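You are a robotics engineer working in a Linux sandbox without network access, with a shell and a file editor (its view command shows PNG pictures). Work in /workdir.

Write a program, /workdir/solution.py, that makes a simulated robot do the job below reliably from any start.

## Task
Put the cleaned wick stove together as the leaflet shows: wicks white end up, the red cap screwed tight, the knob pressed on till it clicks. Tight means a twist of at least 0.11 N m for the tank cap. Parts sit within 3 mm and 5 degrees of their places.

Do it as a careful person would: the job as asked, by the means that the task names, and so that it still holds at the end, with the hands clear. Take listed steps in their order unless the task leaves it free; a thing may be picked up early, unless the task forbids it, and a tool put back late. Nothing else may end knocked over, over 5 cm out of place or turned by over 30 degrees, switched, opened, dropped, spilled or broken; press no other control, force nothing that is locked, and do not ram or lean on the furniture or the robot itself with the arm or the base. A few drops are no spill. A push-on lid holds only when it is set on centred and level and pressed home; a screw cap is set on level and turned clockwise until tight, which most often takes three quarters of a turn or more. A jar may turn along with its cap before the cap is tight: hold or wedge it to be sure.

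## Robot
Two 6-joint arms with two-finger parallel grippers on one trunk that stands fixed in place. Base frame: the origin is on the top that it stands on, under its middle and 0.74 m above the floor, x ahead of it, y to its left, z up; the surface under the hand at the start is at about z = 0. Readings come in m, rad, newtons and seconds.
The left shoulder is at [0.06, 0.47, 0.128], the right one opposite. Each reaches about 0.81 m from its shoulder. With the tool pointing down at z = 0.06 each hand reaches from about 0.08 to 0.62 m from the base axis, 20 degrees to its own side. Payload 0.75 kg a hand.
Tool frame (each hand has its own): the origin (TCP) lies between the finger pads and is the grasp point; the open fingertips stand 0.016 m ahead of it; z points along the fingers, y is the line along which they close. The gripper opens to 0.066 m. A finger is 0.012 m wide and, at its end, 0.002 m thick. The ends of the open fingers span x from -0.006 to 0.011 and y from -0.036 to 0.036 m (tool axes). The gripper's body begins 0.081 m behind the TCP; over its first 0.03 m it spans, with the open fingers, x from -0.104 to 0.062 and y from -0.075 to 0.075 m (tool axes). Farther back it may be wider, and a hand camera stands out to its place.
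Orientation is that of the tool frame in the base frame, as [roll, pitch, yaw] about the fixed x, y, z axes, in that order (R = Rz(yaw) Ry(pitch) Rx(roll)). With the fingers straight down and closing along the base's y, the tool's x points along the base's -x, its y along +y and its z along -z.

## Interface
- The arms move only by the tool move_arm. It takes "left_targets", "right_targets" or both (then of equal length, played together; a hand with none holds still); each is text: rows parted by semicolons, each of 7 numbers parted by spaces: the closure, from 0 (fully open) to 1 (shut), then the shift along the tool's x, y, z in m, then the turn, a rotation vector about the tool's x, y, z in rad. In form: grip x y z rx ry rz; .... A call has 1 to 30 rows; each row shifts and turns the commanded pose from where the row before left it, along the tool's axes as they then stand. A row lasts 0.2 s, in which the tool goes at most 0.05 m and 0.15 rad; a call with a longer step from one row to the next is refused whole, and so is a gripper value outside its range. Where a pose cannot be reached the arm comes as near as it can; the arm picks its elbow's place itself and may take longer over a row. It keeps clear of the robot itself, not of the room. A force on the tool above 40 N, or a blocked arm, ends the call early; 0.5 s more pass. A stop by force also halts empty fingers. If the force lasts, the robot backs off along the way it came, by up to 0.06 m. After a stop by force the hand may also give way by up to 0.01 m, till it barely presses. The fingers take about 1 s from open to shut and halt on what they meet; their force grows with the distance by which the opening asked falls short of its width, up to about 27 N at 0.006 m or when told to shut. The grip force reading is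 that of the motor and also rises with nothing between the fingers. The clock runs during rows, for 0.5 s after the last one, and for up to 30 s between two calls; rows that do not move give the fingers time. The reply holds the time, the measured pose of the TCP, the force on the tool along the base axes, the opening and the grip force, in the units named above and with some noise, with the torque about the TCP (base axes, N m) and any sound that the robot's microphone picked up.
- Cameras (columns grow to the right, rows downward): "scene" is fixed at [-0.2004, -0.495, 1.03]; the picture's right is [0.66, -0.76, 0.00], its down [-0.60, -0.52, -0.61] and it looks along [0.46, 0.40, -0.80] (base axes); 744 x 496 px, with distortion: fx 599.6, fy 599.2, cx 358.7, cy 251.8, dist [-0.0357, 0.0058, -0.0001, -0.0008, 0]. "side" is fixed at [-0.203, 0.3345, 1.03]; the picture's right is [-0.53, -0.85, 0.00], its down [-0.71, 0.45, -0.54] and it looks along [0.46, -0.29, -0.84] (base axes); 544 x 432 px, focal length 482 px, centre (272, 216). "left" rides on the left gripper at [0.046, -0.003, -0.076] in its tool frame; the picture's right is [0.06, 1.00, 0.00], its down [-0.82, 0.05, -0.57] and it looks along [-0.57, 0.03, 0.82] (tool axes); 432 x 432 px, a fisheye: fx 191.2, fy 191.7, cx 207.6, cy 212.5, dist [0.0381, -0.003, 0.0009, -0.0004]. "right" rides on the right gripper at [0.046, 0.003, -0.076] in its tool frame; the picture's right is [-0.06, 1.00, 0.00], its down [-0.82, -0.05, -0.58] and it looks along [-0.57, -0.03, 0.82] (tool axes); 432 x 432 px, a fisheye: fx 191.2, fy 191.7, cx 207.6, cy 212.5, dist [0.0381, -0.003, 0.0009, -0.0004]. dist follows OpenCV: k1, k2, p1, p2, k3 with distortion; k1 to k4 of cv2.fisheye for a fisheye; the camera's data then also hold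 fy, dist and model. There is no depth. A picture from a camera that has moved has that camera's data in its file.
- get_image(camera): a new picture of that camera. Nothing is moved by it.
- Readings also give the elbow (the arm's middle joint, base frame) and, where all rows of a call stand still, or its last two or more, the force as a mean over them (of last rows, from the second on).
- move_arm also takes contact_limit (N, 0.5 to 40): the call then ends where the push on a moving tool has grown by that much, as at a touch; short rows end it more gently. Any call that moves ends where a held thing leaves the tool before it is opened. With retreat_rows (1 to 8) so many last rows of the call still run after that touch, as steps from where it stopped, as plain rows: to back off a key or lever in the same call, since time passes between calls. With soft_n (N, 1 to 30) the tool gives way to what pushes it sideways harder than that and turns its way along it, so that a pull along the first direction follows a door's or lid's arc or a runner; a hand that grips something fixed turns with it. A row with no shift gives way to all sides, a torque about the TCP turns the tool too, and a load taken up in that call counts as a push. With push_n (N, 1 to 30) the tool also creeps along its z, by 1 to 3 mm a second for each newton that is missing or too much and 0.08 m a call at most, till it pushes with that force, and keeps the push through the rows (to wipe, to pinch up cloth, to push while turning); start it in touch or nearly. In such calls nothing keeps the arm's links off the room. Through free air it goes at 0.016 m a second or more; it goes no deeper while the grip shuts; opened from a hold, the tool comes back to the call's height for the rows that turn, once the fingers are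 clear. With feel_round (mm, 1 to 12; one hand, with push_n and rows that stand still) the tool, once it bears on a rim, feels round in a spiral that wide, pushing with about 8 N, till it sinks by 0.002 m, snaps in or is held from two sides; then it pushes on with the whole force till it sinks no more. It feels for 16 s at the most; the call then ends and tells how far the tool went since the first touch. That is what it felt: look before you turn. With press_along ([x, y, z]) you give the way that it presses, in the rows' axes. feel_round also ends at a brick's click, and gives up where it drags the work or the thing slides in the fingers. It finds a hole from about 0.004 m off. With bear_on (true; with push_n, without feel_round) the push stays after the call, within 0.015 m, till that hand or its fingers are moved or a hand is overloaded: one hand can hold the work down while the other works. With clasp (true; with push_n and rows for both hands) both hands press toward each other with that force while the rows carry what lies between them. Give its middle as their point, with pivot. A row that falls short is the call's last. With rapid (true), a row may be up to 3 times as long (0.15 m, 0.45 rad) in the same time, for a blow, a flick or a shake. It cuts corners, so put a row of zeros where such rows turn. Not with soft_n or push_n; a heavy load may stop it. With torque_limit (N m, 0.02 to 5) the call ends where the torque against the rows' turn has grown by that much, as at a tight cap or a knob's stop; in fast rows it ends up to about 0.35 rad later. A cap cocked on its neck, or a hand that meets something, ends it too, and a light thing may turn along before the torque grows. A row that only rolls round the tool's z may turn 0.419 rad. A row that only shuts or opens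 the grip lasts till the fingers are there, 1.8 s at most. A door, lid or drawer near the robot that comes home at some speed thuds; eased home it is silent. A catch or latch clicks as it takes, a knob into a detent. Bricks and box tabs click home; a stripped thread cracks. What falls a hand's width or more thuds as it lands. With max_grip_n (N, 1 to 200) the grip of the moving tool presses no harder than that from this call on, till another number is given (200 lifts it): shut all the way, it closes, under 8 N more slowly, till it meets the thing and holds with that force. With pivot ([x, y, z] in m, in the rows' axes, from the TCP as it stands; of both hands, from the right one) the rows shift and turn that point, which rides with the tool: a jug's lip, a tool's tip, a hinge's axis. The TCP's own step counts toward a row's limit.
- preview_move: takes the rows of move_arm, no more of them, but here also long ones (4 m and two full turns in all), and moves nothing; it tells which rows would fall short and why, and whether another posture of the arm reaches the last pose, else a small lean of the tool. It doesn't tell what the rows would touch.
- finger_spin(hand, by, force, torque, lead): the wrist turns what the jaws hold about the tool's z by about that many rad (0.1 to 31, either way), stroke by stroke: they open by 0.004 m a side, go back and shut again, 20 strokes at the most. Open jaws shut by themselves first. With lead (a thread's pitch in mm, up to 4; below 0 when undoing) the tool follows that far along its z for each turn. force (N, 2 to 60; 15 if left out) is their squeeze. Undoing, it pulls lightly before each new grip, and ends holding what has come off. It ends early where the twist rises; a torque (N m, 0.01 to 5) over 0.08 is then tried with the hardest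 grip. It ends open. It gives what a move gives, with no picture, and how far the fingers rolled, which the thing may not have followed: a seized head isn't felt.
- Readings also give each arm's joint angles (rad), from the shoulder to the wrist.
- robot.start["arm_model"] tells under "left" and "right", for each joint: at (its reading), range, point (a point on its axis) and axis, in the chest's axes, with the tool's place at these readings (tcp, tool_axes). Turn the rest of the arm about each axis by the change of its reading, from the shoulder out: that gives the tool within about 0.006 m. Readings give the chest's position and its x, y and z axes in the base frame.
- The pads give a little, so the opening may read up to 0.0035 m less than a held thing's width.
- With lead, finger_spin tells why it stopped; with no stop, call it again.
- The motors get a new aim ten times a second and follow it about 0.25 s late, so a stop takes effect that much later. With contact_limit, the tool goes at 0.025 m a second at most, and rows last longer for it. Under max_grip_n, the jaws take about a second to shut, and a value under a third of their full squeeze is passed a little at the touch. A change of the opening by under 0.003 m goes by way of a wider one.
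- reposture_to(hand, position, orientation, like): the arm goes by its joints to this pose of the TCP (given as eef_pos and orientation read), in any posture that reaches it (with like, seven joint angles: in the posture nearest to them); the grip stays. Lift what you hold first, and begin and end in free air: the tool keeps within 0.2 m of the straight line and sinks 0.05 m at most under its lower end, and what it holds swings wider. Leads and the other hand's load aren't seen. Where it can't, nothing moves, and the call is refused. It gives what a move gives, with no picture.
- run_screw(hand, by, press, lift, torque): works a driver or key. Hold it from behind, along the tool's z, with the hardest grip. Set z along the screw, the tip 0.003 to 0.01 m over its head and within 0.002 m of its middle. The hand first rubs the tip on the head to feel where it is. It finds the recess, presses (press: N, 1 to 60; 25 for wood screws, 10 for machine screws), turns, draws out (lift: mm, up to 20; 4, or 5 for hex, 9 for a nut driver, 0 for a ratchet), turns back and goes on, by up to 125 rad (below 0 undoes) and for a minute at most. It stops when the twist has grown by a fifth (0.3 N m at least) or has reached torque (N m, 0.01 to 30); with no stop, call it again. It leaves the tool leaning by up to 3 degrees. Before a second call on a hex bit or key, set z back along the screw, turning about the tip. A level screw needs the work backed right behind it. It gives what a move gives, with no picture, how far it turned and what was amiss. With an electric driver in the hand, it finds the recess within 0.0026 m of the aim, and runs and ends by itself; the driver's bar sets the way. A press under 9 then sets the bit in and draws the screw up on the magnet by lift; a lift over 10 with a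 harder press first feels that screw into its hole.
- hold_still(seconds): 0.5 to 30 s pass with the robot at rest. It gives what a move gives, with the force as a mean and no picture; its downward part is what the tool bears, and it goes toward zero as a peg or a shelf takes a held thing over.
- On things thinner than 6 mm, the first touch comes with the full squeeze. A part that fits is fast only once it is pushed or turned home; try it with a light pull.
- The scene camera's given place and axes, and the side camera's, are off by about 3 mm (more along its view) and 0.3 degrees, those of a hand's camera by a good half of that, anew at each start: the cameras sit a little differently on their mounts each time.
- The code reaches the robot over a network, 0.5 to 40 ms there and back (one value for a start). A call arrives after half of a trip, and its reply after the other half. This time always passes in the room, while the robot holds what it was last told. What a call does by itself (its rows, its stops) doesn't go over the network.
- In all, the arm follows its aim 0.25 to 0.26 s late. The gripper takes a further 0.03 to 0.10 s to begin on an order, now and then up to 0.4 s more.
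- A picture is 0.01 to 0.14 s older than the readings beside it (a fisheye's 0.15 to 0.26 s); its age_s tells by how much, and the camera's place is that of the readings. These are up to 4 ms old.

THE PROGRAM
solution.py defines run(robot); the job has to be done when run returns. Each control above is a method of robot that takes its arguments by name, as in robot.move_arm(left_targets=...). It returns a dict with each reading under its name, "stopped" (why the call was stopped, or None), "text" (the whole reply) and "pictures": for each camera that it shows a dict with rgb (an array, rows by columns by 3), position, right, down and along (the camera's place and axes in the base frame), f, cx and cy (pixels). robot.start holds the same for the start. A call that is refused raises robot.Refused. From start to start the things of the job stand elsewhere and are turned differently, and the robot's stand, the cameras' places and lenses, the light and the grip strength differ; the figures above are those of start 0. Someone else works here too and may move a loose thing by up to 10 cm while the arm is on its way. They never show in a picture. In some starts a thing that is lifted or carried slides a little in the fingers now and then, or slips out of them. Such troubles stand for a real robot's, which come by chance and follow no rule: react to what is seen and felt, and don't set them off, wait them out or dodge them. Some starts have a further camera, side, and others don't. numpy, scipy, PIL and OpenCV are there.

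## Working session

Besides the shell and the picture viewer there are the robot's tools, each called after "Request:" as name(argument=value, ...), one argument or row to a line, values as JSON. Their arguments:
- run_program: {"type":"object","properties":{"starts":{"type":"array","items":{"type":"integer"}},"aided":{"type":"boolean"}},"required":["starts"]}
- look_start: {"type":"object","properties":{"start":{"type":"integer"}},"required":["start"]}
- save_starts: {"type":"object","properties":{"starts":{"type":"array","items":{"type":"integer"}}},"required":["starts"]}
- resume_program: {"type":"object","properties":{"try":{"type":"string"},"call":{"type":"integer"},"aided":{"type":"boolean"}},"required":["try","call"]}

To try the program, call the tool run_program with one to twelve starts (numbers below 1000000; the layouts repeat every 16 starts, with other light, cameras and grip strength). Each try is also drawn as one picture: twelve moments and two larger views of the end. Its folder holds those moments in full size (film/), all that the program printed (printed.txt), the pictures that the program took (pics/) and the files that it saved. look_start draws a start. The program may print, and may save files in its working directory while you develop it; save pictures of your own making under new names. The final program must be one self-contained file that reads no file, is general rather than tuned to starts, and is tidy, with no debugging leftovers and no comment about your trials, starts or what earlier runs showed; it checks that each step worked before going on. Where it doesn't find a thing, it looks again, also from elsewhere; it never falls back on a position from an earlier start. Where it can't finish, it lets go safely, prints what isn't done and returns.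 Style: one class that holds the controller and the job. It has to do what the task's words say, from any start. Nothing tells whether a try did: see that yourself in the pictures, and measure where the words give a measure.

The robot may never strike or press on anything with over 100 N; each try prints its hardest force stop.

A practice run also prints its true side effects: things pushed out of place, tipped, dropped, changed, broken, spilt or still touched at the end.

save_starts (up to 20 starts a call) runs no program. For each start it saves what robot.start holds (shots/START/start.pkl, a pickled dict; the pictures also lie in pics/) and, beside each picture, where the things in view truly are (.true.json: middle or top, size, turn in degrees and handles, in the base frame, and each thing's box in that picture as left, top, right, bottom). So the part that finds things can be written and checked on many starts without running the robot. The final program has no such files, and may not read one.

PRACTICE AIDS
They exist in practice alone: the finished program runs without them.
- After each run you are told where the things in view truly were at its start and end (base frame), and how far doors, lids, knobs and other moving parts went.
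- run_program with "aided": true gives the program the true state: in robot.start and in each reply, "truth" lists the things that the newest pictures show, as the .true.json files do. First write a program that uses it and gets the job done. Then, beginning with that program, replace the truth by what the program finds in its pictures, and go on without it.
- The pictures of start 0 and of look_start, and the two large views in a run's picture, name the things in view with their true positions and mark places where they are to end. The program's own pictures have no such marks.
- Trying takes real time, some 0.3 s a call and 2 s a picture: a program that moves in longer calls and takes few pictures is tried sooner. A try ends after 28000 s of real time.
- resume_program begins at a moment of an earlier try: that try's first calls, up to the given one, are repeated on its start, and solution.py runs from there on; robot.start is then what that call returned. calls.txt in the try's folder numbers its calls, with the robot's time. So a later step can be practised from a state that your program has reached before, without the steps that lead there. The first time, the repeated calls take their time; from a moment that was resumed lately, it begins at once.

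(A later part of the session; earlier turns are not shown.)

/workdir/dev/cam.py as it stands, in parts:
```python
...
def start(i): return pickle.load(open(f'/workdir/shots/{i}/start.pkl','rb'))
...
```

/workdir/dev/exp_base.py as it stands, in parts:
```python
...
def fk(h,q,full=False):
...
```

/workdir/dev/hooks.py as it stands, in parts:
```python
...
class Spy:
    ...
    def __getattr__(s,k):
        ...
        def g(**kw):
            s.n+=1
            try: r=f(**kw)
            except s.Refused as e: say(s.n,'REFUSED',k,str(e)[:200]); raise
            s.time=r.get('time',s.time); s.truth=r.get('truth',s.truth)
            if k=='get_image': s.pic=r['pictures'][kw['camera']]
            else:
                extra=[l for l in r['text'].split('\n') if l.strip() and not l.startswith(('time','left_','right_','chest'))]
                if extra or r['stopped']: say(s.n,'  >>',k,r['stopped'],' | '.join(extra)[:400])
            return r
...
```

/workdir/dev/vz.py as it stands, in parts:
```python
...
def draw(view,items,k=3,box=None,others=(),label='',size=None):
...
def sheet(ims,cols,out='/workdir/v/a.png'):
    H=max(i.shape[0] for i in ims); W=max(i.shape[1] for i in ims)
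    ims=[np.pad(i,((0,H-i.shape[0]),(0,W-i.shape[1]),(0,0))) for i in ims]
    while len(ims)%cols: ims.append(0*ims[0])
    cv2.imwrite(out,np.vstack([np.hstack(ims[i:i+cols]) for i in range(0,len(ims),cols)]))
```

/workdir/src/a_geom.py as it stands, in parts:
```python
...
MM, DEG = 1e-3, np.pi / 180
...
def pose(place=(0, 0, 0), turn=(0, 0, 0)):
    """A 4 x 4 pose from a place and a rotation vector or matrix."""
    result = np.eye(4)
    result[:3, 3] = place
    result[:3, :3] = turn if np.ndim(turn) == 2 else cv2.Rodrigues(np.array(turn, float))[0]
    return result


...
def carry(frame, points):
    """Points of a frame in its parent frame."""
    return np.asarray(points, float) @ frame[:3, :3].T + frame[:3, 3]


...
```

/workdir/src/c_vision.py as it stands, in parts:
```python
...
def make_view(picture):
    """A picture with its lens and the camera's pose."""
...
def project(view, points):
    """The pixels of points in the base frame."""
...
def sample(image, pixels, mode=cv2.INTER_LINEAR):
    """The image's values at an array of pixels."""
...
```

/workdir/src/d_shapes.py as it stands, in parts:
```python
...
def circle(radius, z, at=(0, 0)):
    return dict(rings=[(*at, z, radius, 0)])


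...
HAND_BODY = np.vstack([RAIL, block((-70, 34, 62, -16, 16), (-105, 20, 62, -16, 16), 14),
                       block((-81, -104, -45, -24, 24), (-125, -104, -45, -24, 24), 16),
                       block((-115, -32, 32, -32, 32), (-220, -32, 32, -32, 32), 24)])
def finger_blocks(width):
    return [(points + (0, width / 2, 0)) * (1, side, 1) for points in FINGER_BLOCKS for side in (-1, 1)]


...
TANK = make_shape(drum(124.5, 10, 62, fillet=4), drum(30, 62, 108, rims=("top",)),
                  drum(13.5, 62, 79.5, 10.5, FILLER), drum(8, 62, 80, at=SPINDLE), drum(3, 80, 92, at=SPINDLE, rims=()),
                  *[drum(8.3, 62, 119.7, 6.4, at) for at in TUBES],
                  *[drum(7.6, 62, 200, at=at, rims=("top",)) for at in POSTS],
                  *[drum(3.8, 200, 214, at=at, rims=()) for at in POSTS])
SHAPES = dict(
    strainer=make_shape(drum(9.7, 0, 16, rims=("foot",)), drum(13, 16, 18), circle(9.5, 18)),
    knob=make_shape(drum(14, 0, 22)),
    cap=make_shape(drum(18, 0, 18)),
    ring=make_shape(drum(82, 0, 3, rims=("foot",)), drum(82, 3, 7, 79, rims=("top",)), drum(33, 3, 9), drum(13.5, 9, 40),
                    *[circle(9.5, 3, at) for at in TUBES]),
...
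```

```bash
cd /workdir && cat $(ls -d runs/* | tail -1)/say.txt
```

```text
1   >> move_arm None left joints allow a turn about the tool's z of: [2.967, -2.967]
2    settle 1 True [-1.6 0.7 -4.1] [0.1 0.2 1.1]
3   >> move_arm None right joints allow a turn about the tool's z of: [2.967, -2.967]
4    settle 1 True [-1.2 -0.7 -4.3] [0.4 -0.2 0.9]
[286.9 20.3 270.2] 0.7117383045975858
5   >> move_arm None left joints allow a turn about the tool's z of: [2.967, -2.967]
7 look left tank t=9.7
     fit tank s=0.74 n=743 sh=0.77 chi=0 [-1.1 -0.2 1.1] [0.0 -0.2 -1.3]
     fit tank s=0.74 n=743 sh=0.77 chi=0 [-0.0 -0.0 0.0] [-0.0 0.0 -0.0]
     fit tank s=0.74 n=743 sh=0.77 chi=0 [0.0 -0.0 -0.0] [0.0 -0.0 -0.0]
     fit tank s=0.74 n=743 sh=0.77 chi=0 [-0.0 0.0 0.0] [-0.0 0.0 0.0]
     fit tank s=0.74 n=743 sh=0.77 chi=0 [-0.0 -0.0 -0.0] [-0.0 0.0 -0.0]
[245.1 -45.4 254.2] 0.19742869969494214
8   >> move_arm None left joints allow a turn about the tool's z of: [4.014, -2.094]
10 look left tank t=13.3
     fit tank s=0.78 n=859 sh=0.82 chi=1 [-0.4 -2.0 0.0] [-0.1 0.0 -0.2]
[364.6 14.9 254.2] 0.19742869969494214
11   >> move_arm None left joints allow a turn about the tool's z of: [1.92, -4.014]
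13 look left tank t=17.8
     fit tank s=0.73 n=852 sh=0.83 chi=1 [0.5 1.1 -0.1] [0.0 0.0 0.1]
[237.9 117.5 254.9] 0.31999308059603404
14   >> move_arm None left joints allow a turn about the tool's z of: [2.967, -2.967]
16 look left tank t=21.2
     fit tank s=0.69 n=688 sh=0.75 chi=0 [0.1 -0.5 1.1] [-0.1 -0.0 0.0]
17   >> move_arm None left joints allow a turn about the tool's z of: [2.967, -2.967]
[293.8 -134.2 285.8] 0.5995912305117999
18   >> move_arm None right joints allow a turn about the tool's z of: [2.967, -2.967]
20 look right tank t=26.4
     fit tank s=0.69 n=703 sh=0.80 chi=1 [-8.6 1.0 0.8] [0.8 1.5 0.3]
     fit tank s=0.69 n=701 sh=0.80 chi=0 [-0.0 0.1 -0.0] [0.1 0.0 0.0]
     fit tank s=0.69 n=701 sh=0.80 chi=0 [0.0 0.0 0.0] [0.0 -0.0 0.0]
     fit tank s=0.69 n=701 sh=0.80 chi=0 [-0.0 0.0 -0.0] [0.0 -0.0 0.0]
     fit tank s=0.69 n=701 sh=0.80 chi=0 [0.0 0.0 -0.0] [0.0 -0.0 0.0]
[351.8 -110.9 274.3] 0.2750817435332156
21   >> move_arm None right joints allow a turn about the tool's z of: [4.189, -1.745]
23 look right tank t=30.3
     fit tank s=0.69 n=795 sh=0.88 chi=1 [1.4 -0.2 -1.2] [-0.1 -0.1 0.1]
[272.2 -80.7 268.0] 0.46014076861846354
24   >> move_arm None right joints allow a turn about the tool's z of: [1.92, -4.014]
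26 look right tank t=35.4
     fit tank s=0.71 n=848 sh=0.87 chi=0 [-0.8 0.6 0.4] [0.1 0.0 0.0]
[211.8 -252.0 254.9] 0.49299983882281617
27   >> move_arm stopped in row 9 (right hand): the arm was blocked (upper arm on something outside); the commanded pose is now the measured one right joints allow a turn about the tool's z of: [2.618, -3.491] | the right upper arm leant on something, up to 91 N | hardest press of base, trunk or arm so far: 83 N | stops so far: 1 | stopped in row 9 (right hand): the arm was blocked (upper arm on something outside); the commanded pose is now the measured one
28   >> hold_still None the right upper arm leant on something, up to 6 N | hardest press of base, trunk or arm so far: 83 N | stops so far: 1
29 look right tank t=38.9
     fit tank s=0.68 n=686 sh=0.68 chi=1 [0.3 1.0 1.1] [0.2 0.1 0.1]
30   >> move_arm None right joints allow a turn about the tool's z of: [2.967, -2.967] | hardest press of base, trunk or arm so far: 83 N | stops so far: 1
31   >> move_arm None left joints allow a turn about the tool's z of: [3.316, -2.618] | hardest press of base, trunk or arm so far: 83 N | stops so far: 1
32   >> reposture_to None hardest press of base, trunk or arm so far: 83 N | stops so far: 1
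33   >> reposture_to None hardest press of base, trunk or arm so far: 83 N | stops so far: 1
33    settle 2 True [1.7 0.2 -0.1] [-0.1 0.2 -0.5]
34   >> hold_still None hardest press of base, trunk or arm so far: 83 N | stops so far: 1
35 look left stand t=45.2
     fit stand s=0.51 n=536 sh=0.97 chi=11 [-9.1 -0.3 1.2] [0.1 0.1 0.2]
     fit stand s=0.51 n=536 sh=0.97 chi=11 [-9.1 -0.3 1.2] [0.1 0.1 0.2]
36   >> move_arm None left joints allow a turn about the tool's z of: [2.094, -3.84] | hardest press of base, trunk or arm so far: 83 N | stops so far: 1
37   >> reposture_to None hardest press of base, trunk or arm so far: 83 N | stops so far: 1
38   >> reposture_to None hardest press of base, trunk or arm so far: 83 N | stops so far: 1
39   >> reposture_to None hardest press of base, trunk or arm so far: 83 N | stops so far: 1
39    settle 3 True [-1.3 0.2 0.0] [0.2 -0.1 -0.6]
40   >> hold_still None hardest press of base, trunk or arm so far: 83 N | stops so far: 1
41 look left stand t=51.3
     fit stand s=0.45 n=531 sh=0.96 chi=3 [-0.6 1.3 1.2] [-0.1 -0.2 0.1]
42   >> move_arm None left joints allow a turn about the tool's z of: [3.316, -2.618] | hardest press of base, trunk or arm so far: 83 N | stops so far: 1
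43   >> reposture_to None hardest press of base, trunk or arm so far: 83 N | stops so far: 1
43    settle 1 True [-0.3 0.5 -0.7] [0.4 -0.1 0.5]
44   >> hold_still None hardest press of base, trunk or arm so far: 83 N | stops so far: 1
45 look left cap t=55.5
     fit cap s=0.56 n=79 sh=0.72 chi=12 [3.2 -3.7 -4.3] [0.2 0.1 -0.0]
     fit cap s=0.56 n=79 sh=0.72 chi=12 [3.2 -3.7 -4.3] [0.2 0.1 -0.0]
46   >> move_arm None left joints allow a turn about the tool's z of: [2.094, -4.014] | hardest press of base, trunk or arm so far: 83 N | stops so far: 1
47   >> reposture_to None hardest press of base, trunk or arm so far: 83 N | stops so far: 1
47    settle 1 True [-0.3 0.7 0.0] [0.3 0.2 0.6]
48   >> hold_still None hardest press of base, trunk or arm so far: 83 N | stops so far: 1
49 look left cap t=60.3
     fit cap s=0.59 n=96 sh=0.78 chi=3 [1.8 0.5 -0.0] [-0.1 -0.0 0.1]
50   >> move_arm None left joints allow a turn about the tool's z of: [3.316, -2.618] | hardest press of base, trunk or arm so far: 83 N | stops so far: 1
50    settle 0 True [-0.3 0.2 -0.4] [-0.3 0.2 -0.4]
51   >> hold_still None hardest press of base, trunk or arm so far: 83 N | stops so far: 1
52 look left knob t=64.2
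     fit knob s=0.70 n=65 sh=0.74 chi=2 [2.3 -1.7 -2.0] [-0.2 -0.1 -0.0]
     fit knob s=0.70 n=65 sh=0.74 chi=2 [2.3 -1.7 -2.0] [-0.2 -0.1 -0.0]
53   >> move_arm None left joints allow a turn about the tool's z of: [2.094, -4.014] | hardest press of base, trunk or arm so far: 83 N | stops so far: 1
53    settle 0 True [-0.4 -0.1 0.1] [-0.4 -0.1 0.1]
54   >> hold_still None hardest press of base, trunk or arm so far: 83 N | stops so far: 1
55 look left knob t=68.3
     fit knob s=0.67 n=79 sh=0.81 chi=4 [1.4 -1.3 -2.3] [-0.2 -0.1 0.1]
56   >> move_arm None left joints allow a turn about the tool's z of: [3.316, -2.618] | hardest press of base, trunk or arm so far: 83 N | stops so far: 1
57   >> reposture_to None hardest press of base, trunk or arm so far: 83 N | stops so far: 1
57    settle 1 True [-0.5 1.2 -0.2] [-0.3 -0.3 -0.3]
58   >> hold_still None hardest press of base, trunk or arm so far: 83 N | stops so far: 1
59 look left wick t=73.1
     fit wick s=0.69 n=28 sh=1.00 chi=6 [5.8 -1.6 -4.1] [-0.0 -1.5 0.0]
     fit wick s=0.69 n=28 sh=1.00 chi=6 [5.8 -1.6 -4.1] [-0.0 -1.5 0.0]
60   >> move_arm None left joints allow a turn about the tool's z of: [2.094, -3.84] | hardest press of base, trunk or arm so far: 83 N | stops so far: 1
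61   >> reposture_to None hardest press of base, trunk or arm so far: 83 N | stops so far: 1
62   >> reposture_to None hardest press of base, trunk or arm so far: 83 N | stops so far: 1
63   >> reposture_to None hardest press of base, trunk or arm so far: 83 N | stops so far: 1
64   >> reposture_to None hardest press of base, trunk or arm so far: 83 N | stops so far: 1
65   >> reposture_to None hardest press of base, trunk or arm so far: 83 N | stops so far: 1
65    settle 5 True [-1.1 1.5 -0.3] [0.3 0.4 0.9]
66   >> hold_still None hardest press of base, trunk or arm so far: 83 N | stops so far: 1
67 look left wick t=80.5
     fit wick s=0.63 n=58 sh=1.00 chi=1 [-1.6 1.4 2.6] [-0.8 -0.4 -0.0]
68   >> move_arm None left joints allow a turn about the tool's z of: [3.316, -2.618] | hardest press of base, trunk or arm so far: 83 N | stops so far: 1
69   >> reposture_to None hardest press of base, trunk or arm so far: 83 N | stops so far: 1
70   >> reposture_to None hardest press of base, trunk or arm so far: 83 N | stops so far: 1
70    settle 2 True [-1.9 0.3 -1.2] [-0.1 -0.3 0.4]
71   >> hold_still None hardest press of base, trunk or arm so far: 83 N | stops so far: 1
72 look left strainer t=85.5
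     fit strainer s=0.81 n=93 sh=0.65 chi=1 [1.5 -1.6 -1.5] [0.1 0.0 -0.0]
     fit strainer s=0.81 n=93 sh=0.65 chi=1 [1.5 -1.6 -1.5] [0.1 0.0 -0.0]
73   >> move_arm None left joints allow a turn about the tool's z of: [1.92, -4.014] | hardest press of base, trunk or arm so far: 83 N | stops so far: 1
74   >> reposture_to None hardest press of base, trunk or arm so far: 83 N | stops so far: 1
75   >> reposture_to None hardest press of base, trunk or arm so far: 83 N | stops so far: 1
76   >> reposture_to None hardest press of base, trunk or arm so far: 83 N | stops so far: 1
77   >> reposture_to None hardest press of base, trunk or arm so far: 83 N | stops so far: 1
78   >> reposture_to None hardest press of base, trunk or arm so far: 83 N | stops so far: 1
79   >> reposture_to None hardest press of base, trunk or arm so far: 83 N | stops so far: 1
80   >> reposture_to None hardest press of base, trunk or arm so far: 83 N | stops so far: 1
81   >> reposture_to None hardest press of base, trunk or arm so far: 83 N | stops so far: 1
81    settle 8 True [-0.4 1.9 -1.6] [-0.2 0.5 -0.2]
82   >> hold_still None hardest press of base, trunk or arm so far: 83 N | stops so far: 1
83 look left strainer t=95.5
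     fit strainer s=0.70 n=112 sh=0.74 chi=2 [0.9 -1.6 -0.4] [-0.1 -0.0 0.0]
84   >> move_arm None right joints allow a turn about the tool's z of: [3.142, -2.793] | hardest press of base, trunk or arm so far: 83 N | stops so far: 1
85   >> reposture_to None hardest press of base, trunk or arm so far: 83 N | stops so far: 1
85    settle 1 True [1.1 -2.5 -2.1] [-0.0 0.3 0.5]
86   >> hold_still None hardest press of base, trunk or arm so far: 83 N | stops so far: 1
87 look right ring t=100.1
     fit ring s=0.65 n=600 sh=0.72 chi=5 [0.8 -1.7 2.5] [0.1 -0.1 0.5]
     fit ring s=0.65 n=600 sh=0.72 chi=5 [0.8 -1.7 2.5] [0.1 -0.1 0.5]
88   >> move_arm None right joints allow a turn about the tool's z of: [2.967, -2.967] | hardest press of base, trunk or arm so far: 83 N | stops so far: 1
89   >> reposture_to None hardest press of base, trunk or arm so far: 83 N | stops so far: 1
90   >> reposture_to None hardest press of base, trunk or arm so far: 83 N | stops so far: 1
91   >> reposture_to None hardest press of base, trunk or arm so far: 83 N | stops so far: 1
92   >> reposture_to None hardest press of base, trunk or arm so far: 83 N | stops so far: 1
93   >> reposture_to None hardest press of base, trunk or arm so far: 83 N | stops so far: 1
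93    settle 5 True [-0.7 0.2 0.7] [0.1 0.7 -0.5]
94   >> hold_still None hardest press of base, trunk or arm so far: 83 N | stops so far: 1
95 look right ring t=106.9
     fit ring s=0.63 n=656 sh=0.78 chi=2 [0.8 0.3 0.1] [0.1 0.1 -0.1]
96   >> move_arm None right joints allow a turn about the tool's z of: [3.142, -2.793] | hardest press of base, trunk or arm so far: 83 N | stops so far: 1
97   >> reposture_to None hardest press of base, trunk or arm so far: 83 N | stops so far: 1
98   >> reposture_to None hardest press of base, trunk or arm so far: 83 N | stops so far: 1
99   >> reposture_to None hardest press of base, trunk or arm so far: 83 N | stops so far: 1
100   >> reposture_to None hardest press of base, trunk or arm so far: 83 N | stops so far: 1
101   >> reposture_to None hardest press of base, trunk or arm so far: 83 N | stops so far: 1
101    settle 5 True [-0.9 0.4 -1.0] [0.1 0.4 -0.1]
102   >> hold_still None hardest press of base, trunk or arm so far: 83 N | stops so far: 1
103 look right inner t=115.5
     fit inner s=0.57 n=309 sh=0.79 chi=3 [0.8 -1.7 -1.8] [-0.1 0.1 -0.0]
     fit inner s=0.57 n=309 sh=0.79 chi=3 [0.8 -1.7 -1.8] [-0.1 0.1 -0.0]
104   >> move_arm None right joints allow a turn about the tool's z of: [2.967, -2.967] | hardest press of base, trunk or arm so far: 83 N | stops so far: 1
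105   >> reposture_to None hardest press of base, trunk or arm so far: 83 N | stops so far: 1
106   >> reposture_to None hardest press of base, trunk or arm so far: 83 N | stops so far: 1
107   >> reposture_to None hardest press of base, trunk or arm so far: 83 N | stops so far: 1
107    settle 3 True [-2.0 -1.1 -0.5] [-0.1 -0.6 0.3]
108   >> hold_still None hardest press of base, trunk or arm so far: 83 N | stops so far: 1
109 look right inner t=120.7
     fit inner s=0.57 n=324 sh=0.77 chi=1 [0.2 0.1 -1.0] [-0.1 0.1 0.0]
110   >> move_arm None right joints allow a turn about the tool's z of: [3.142, -2.793] | hardest press of base, trunk or arm so far: 83 N | stops so far: 1
111   >> reposture_to None hardest press of base, trunk or arm so far: 83 N | stops so far: 1
112   >> reposture_to None hardest press of base, trunk or arm so far: 83 N | stops so far: 1
113   >> reposture_to None hardest press of base, trunk or arm so far: 83 N | stops so far: 1
114   >> reposture_to None hardest press of base, trunk or arm so far: 83 N | stops so far: 1
114    settle 4 True [0.5 -1.3 -2.3] [0.0 0.4 -0.0]
115   >> hold_still None hardest press of base, trunk or arm so far: 83 N | stops so far: 1
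116 look right spreader t=128.9
     fit spreader s=0.66 n=161 sh=0.55 chi=8 [0.2 -1.3 -2.6] [-0.3 0.1 -0.0]
     fit spreader s=0.66 n=161 sh=0.55 chi=8 [0.2 -1.3 -2.6] [-0.3 0.1 -0.0]
117   >> move_arm None right joints allow a turn about the tool's z of: [2.967, -2.967] | hardest press of base, trunk or arm so far: 83 N | stops so far: 1
118   >> reposture_to None hardest press of base, trunk or arm so far: 83 N | stops so far: 1
119   >> reposture_to None hardest press of base, trunk or arm so far: 83 N | stops so far: 1
120   >> reposture_to None hardest press of base, trunk or arm so far: 83 N | stops so far: 1
121   >> reposture_to None hardest press of base, trunk or arm so far: 83 N | stops so far: 1
121    settle 4 True [-0.1 -0.7 2.2] [-0.7 0.1 0.2]
122   >> hold_still None hardest press of base, trunk or arm so far: 83 N | stops so far: 1
123 look right spreader t=135.1
     fit spreader s=0.74 n=177 sh=0.71 chi=4 [0.1 0.5 -2.0] [-0.3 0.1 -0.0]
124   >> move_arm None right joints allow a turn about the tool's z of: [3.142, -2.793] | hardest press of base, trunk or arm so far: 83 N | stops so far: 1
125   >> reposture_to None hardest press of base, trunk or arm so far: 83 N | stops so far: 1
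126   >> reposture_to None hardest press of base, trunk or arm so far: 83 N | stops so far: 1
126    settle 2 True [-0.9 -0.0 -1.2] [0.6 0.0 0.5]
127   >> hold_still None hardest press of base, trunk or arm so far: 83 N | stops so far: 1
128 look right middle t=143.1
     fit middle s=0.52 n=390 sh=0.76 chi=9 [1.8 -1.1 -3.2] [0.1 0.2 -0.0]
     fit middle s=0.52 n=390 sh=0.76 chi=9 [1.8 -1.1 -3.2] [0.1 0.2 -0.0]
129   >> move_arm None right joints allow a turn about the tool's z of: [2.967, -2.967] | hardest press of base, trunk or arm so far: 83 N | stops so far: 1
130   >> reposture_to None hardest press of base, trunk or arm so far: 83 N | stops so far: 1
130    settle 1 True [-1.3 1.3 0.5] [-0.4 0.3 -0.1]
131   >> hold_still None hardest press of base, trunk or arm so far: 83 N | stops so far: 1
132 look right middle t=146.8
     fit middle s=0.50 n=411 sh=0.75 chi=5 [0.2 0.5 -2.1] [0.1 0.3 -0.1]
133   >> move_arm None right joints allow a turn about the tool's z of: [3.142, -2.793] | hardest press of base, trunk or arm so far: 83 N | stops so far: 1
134   >> reposture_to None hardest press of base, trunk or arm so far: 83 N | stops so far: 1
135   >> reposture_to None hardest press of base, trunk or arm so far: 83 N | stops so far: 1
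136   >> reposture_to None hardest press of base, trunk or arm so far: 83 N | stops so far: 1
136    settle 3 True [-0.3 -1.2 -1.0] [0.2 -0.2 -1.1]
137   >> hold_still None hardest press of base, trunk or arm so far: 83 N | stops so far: 1
138 look right outer t=153.0
     fit outer s=0.64 n=381 sh=0.70 chi=2 [0.6 -0.4 -1.6] [-0.0 0.0 -0.0]
     fit outer s=0.64 n=381 sh=0.70 chi=2 [0.6 -0.4 -1.6] [-0.0 0.0 -0.0]
139   >> move_arm None right joints allow a turn about the tool's z of: [2.967, -2.967] | hardest press of base, trunk or arm so far: 83 N | stops so far: 1
140   >> reposture_to None hardest press of base, trunk or arm so far: 83 N | stops so far: 1
140    settle 1 True [-1.9 -0.6 0.4] [-0.3 -0.1 0.5]
141   >> hold_still None hardest press of base, trunk or arm so far: 83 N | stops so far: 1
142 look right outer t=156.6
     fit outer s=0.64 n=404 sh=0.70 chi=3 [0.2 0.0 -1.6] [-0.0 0.2 -0.0]
143   >> move_arm None left joints allow a turn about the tool's z of: [2.967, -2.967] | hardest press of base, trunk or arm so far: 83 N | stops so far: 1
144   >> move_arm None right joints allow a turn about the tool's z of: [2.967, -2.967] | hardest press of base, trunk or arm so far: 83 N | stops so far: 1
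145   >> move_arm None left joints allow a turn about the tool's z of: [2.269, -3.665] | hardest press of base, trunk or arm so far: 83 N | stops so far: 1
146   >> move_arm None right joints allow a turn about the tool's z of: [4.538, -1.396] | hardest press of base, trunk or arm so far: 83 N | stops so far: 1
147   >> move_arm None left joints allow a turn about the tool's z of: [2.443, -3.665] | hardest press of base, trunk or arm so far: 83 N | stops so far: 1
148   >> move_arm None left joints allow a turn about the tool's z of: [2.443, -3.665] | hardest press of base, trunk or arm so far: 83 N | stops so far: 1
149   >> hold_still None hardest press of base, trunk or arm so far: 83 N | stops so far: 1
150 look right hands t=172.0
0.036
151   >> move_arm None left joints allow a turn about the tool's z of: [4.014, -2.094] | hardest press of base, trunk or arm so far: 83 N | stops so far: 1
152   >> move_arm None left joints allow a turn about the tool's z of: [4.014, -2.094] | hardest press of base, trunk or arm so far: 83 N | stops so far: 1
153   >> hold_still None hardest press of base, trunk or arm so far: 83 N | stops so far: 1
154 look right hands t=177.1
0.036
155   >> move_arm None left joints allow a turn about the tool's z of: [1.047, -4.887] | hardest press of base, trunk or arm so far: 83 N | stops so far: 1
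156   >> move_arm None left joints allow a turn about the tool's z of: [1.047, -4.887] | hardest press of base, trunk or arm so far: 83 N | stops so far: 1
157   >> hold_still None hardest press of base, trunk or arm so far: 83 N | stops so far: 1
158 look right hands t=183.1
0.036
left offsets [-0.1 0.3 -0.8 0.1 0.3 -1.2] flex [0.0 0.5 1.1 -11.2 5.1 0.0] cam [-0.6 -0.8 -0.1 -1.4 4.6 -2.5] trail [-1.1 -1.2 -0.9 0.2 -0.7 0.5 -0.6 -1.5 -1.8 -0.4 -2.1 -0.8]
right offsets [1.0 0.3 -0.1 -1.9 -0.3 0.9] flex [0.0 -0.8 0.6 -12.6 -8.3 0.0] cam [0.1 0.5 2.3 2.9 -2.3 -0.1] trail [-0.8 0.4 -0.3 1.6 0.5 -1.0 1.0 -0.9 -1.3 -0.5 1.1 -1.9]
cpu 5.805426377
```

```bash
cd /workdir/dev && sed -i "s/not l.startswith(('time','left_','right_','chest'))/not l.startswith(('time','left_','right_','chest','hardest','stops so','stopped')) and 'allow a turn' not in l/" hooks.py && cat >> vz.py <<'E'
def rundir(run=''):
    return sorted(glob.glob(f'/workdir/runs/*{run}'))[-1]
def views(run=''):
    out={}
    for e in pickle.load(open(rundir(run)+'/log.pkl','rb')):
        v=make_view(e['pic']); v.read=v.pose; v.raw=e['pic']['rgb']; sh=v.clear.shape
        v.__dict__.update(e); v.clear=np.unpackbits(e['clear'])[:sh[0]*sh[1]].reshape(sh); out[e['n']]=v
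    return out
def shp(n): return TANK if n=='tank' else SHAPES[n]
def show(v,only=None,size=600,full=False,fit=False,plain=False):
    T=[(n,v.pose@f) for n,g,f,s in v.fits if n!='fingers'] if fit else v.things
    it=[(shp(n),f) for n,f in T if only is None or n in only]; ot=[(shp(n),f) for n,f in v.things if only is not None and n not in only]
    return draw(v,[] if plain else it,others=ot,size=size,box=[0,0,v.raw.shape[1],v.raw.shape[0]] if full is True else full or None,label=f'{v.n} {v.name} {v.tag}')
E
cat > sv.py <<'E'
from vz import *
# sv.py run size cols spec...   spec = n[:names][:f(ull)|p(lain)|t(fit)|x0,y0,x1,y1]
V=views(sys.argv[1]); ims=[]
for s in sys.argv[4:]:
    a=s.split(':')+['','','']
    ims.append(show(V[int(a[0])],a[1].split(',') if a[1] else None,int(sys.argv[2]),list(map(int,a[3].split(','))) if a[3] else 'f' in a[2] or 'p' in a[2],'t' in a[2],'p' in a[2]))
sheet(ims,int(sys.argv[3]))
E
cat > t.py <<'E'
from vz import *
V=views()
q=V[29].q; print(q, exp_base.fk('right',q,True)[3]/MM)
ims=[]
for n in(150,154,158):
    v=V[n]; box=[90,90,340,340]; k=2.6
    for ov in(0,1):
        im=draw(v,[],k=k,box=box)
        if ov:
          for p in project(v,carry(v.other,np.vstack([HAND_BODY]+finger_blocks(.036)))): cv2.circle(im,tuple(((p-box[:2]+.5)*k).astype(int)),1,(0,255,255),-1)
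        ims.append(im[::-1,::-1])
sheet(ims[::2]+ims[1::2],3)
E
python3 t.py
```

```text
[ 1.13 -0.54  2.13 -0.25  0.98  0.43] [[  60.   -470.    128.1 ]
 [  60.   -470.    128.1 ]
 [  15.43 -564.23  415.64]
 [ 143.68 -293.09  409.81]
 [ 143.68 -293.09  409.81]
 [ 143.68 -293.09  409.81]]
```

View /workdir/v/a.png

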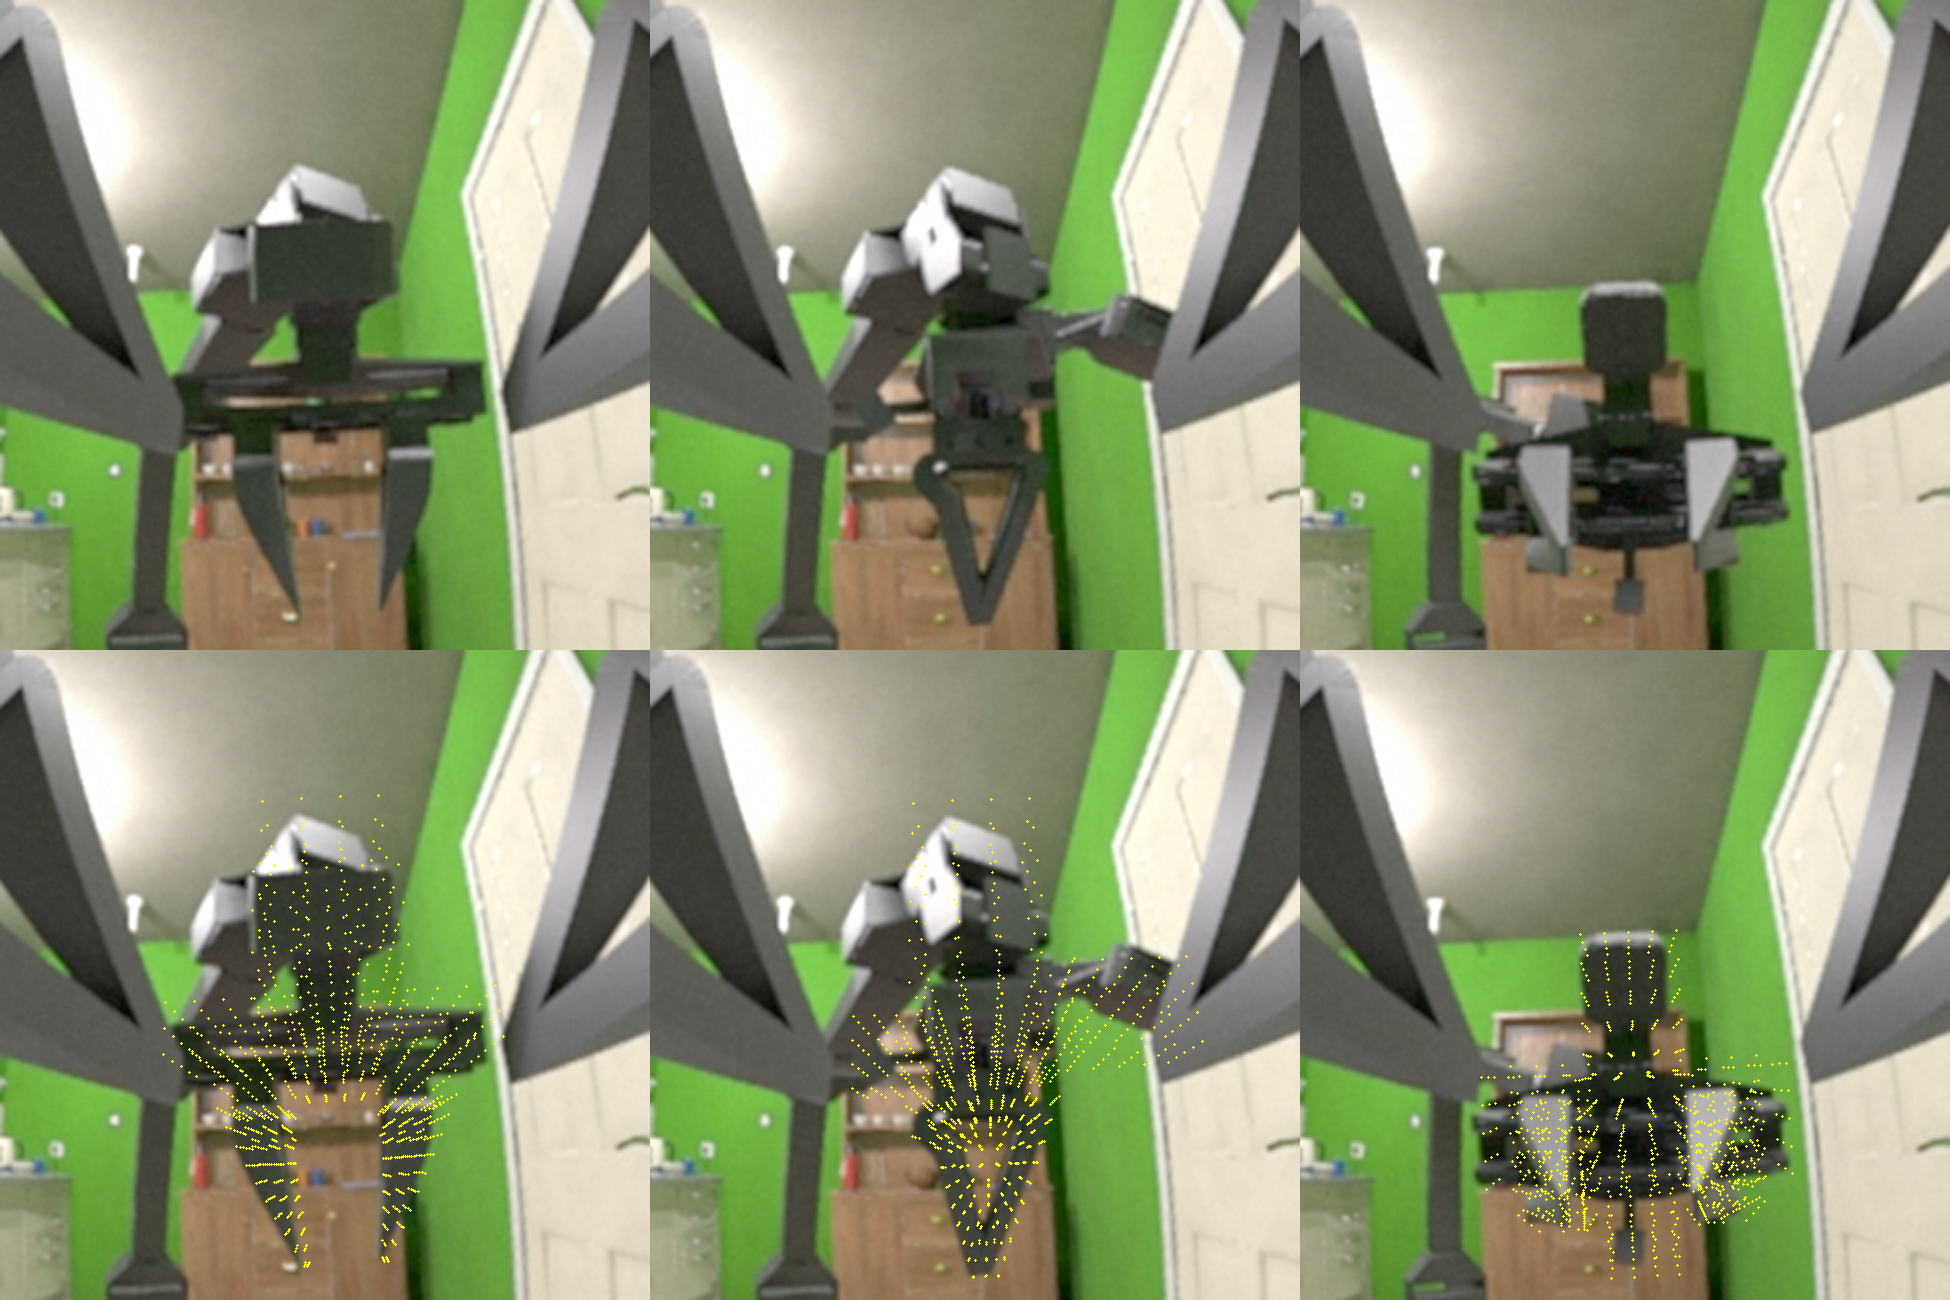

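```bash
cd /workdir/dev && cat > t.py <<'E'
from vz import *
ims=[]
X,Y=np.meshgrid(np.arange(.85,-.2,-.003),np.arange(.7,-.8,-.003),indexing='ij'); G=np.dstack([X,Y,0*X])
for i in (0,3,5,8,11,14):
    s=pickle.load(open(f'../shots/{i}/start.pkl','rb')); v=make_view(s['pictures']['side'])
    im=sample(v.rgb,project(v,G)).astype(np.uint8)[...,::-1].copy()
    im[(abs(Y+.63)<.0016)|(abs(X-.56)<.0016)|(abs(X-.75)<.0016)|(abs(X+.05)<.0016)|(abs(Y-.5)<.0016)]=(0,255,255); ims.append(im)
sheet(ims,3,'/workdir/v/b.png')
E
python3 t.py; python3 sv.py '' 480 4 35:stand:t 41:stand:t 87:ring:t 95:ring:t 109:inner:t 132:middle:t 142:outer:t 123:spreader:t 49:cap:t 55:knob:t 67:wick:t 83:strainer:t
```

```text
(no output)
```

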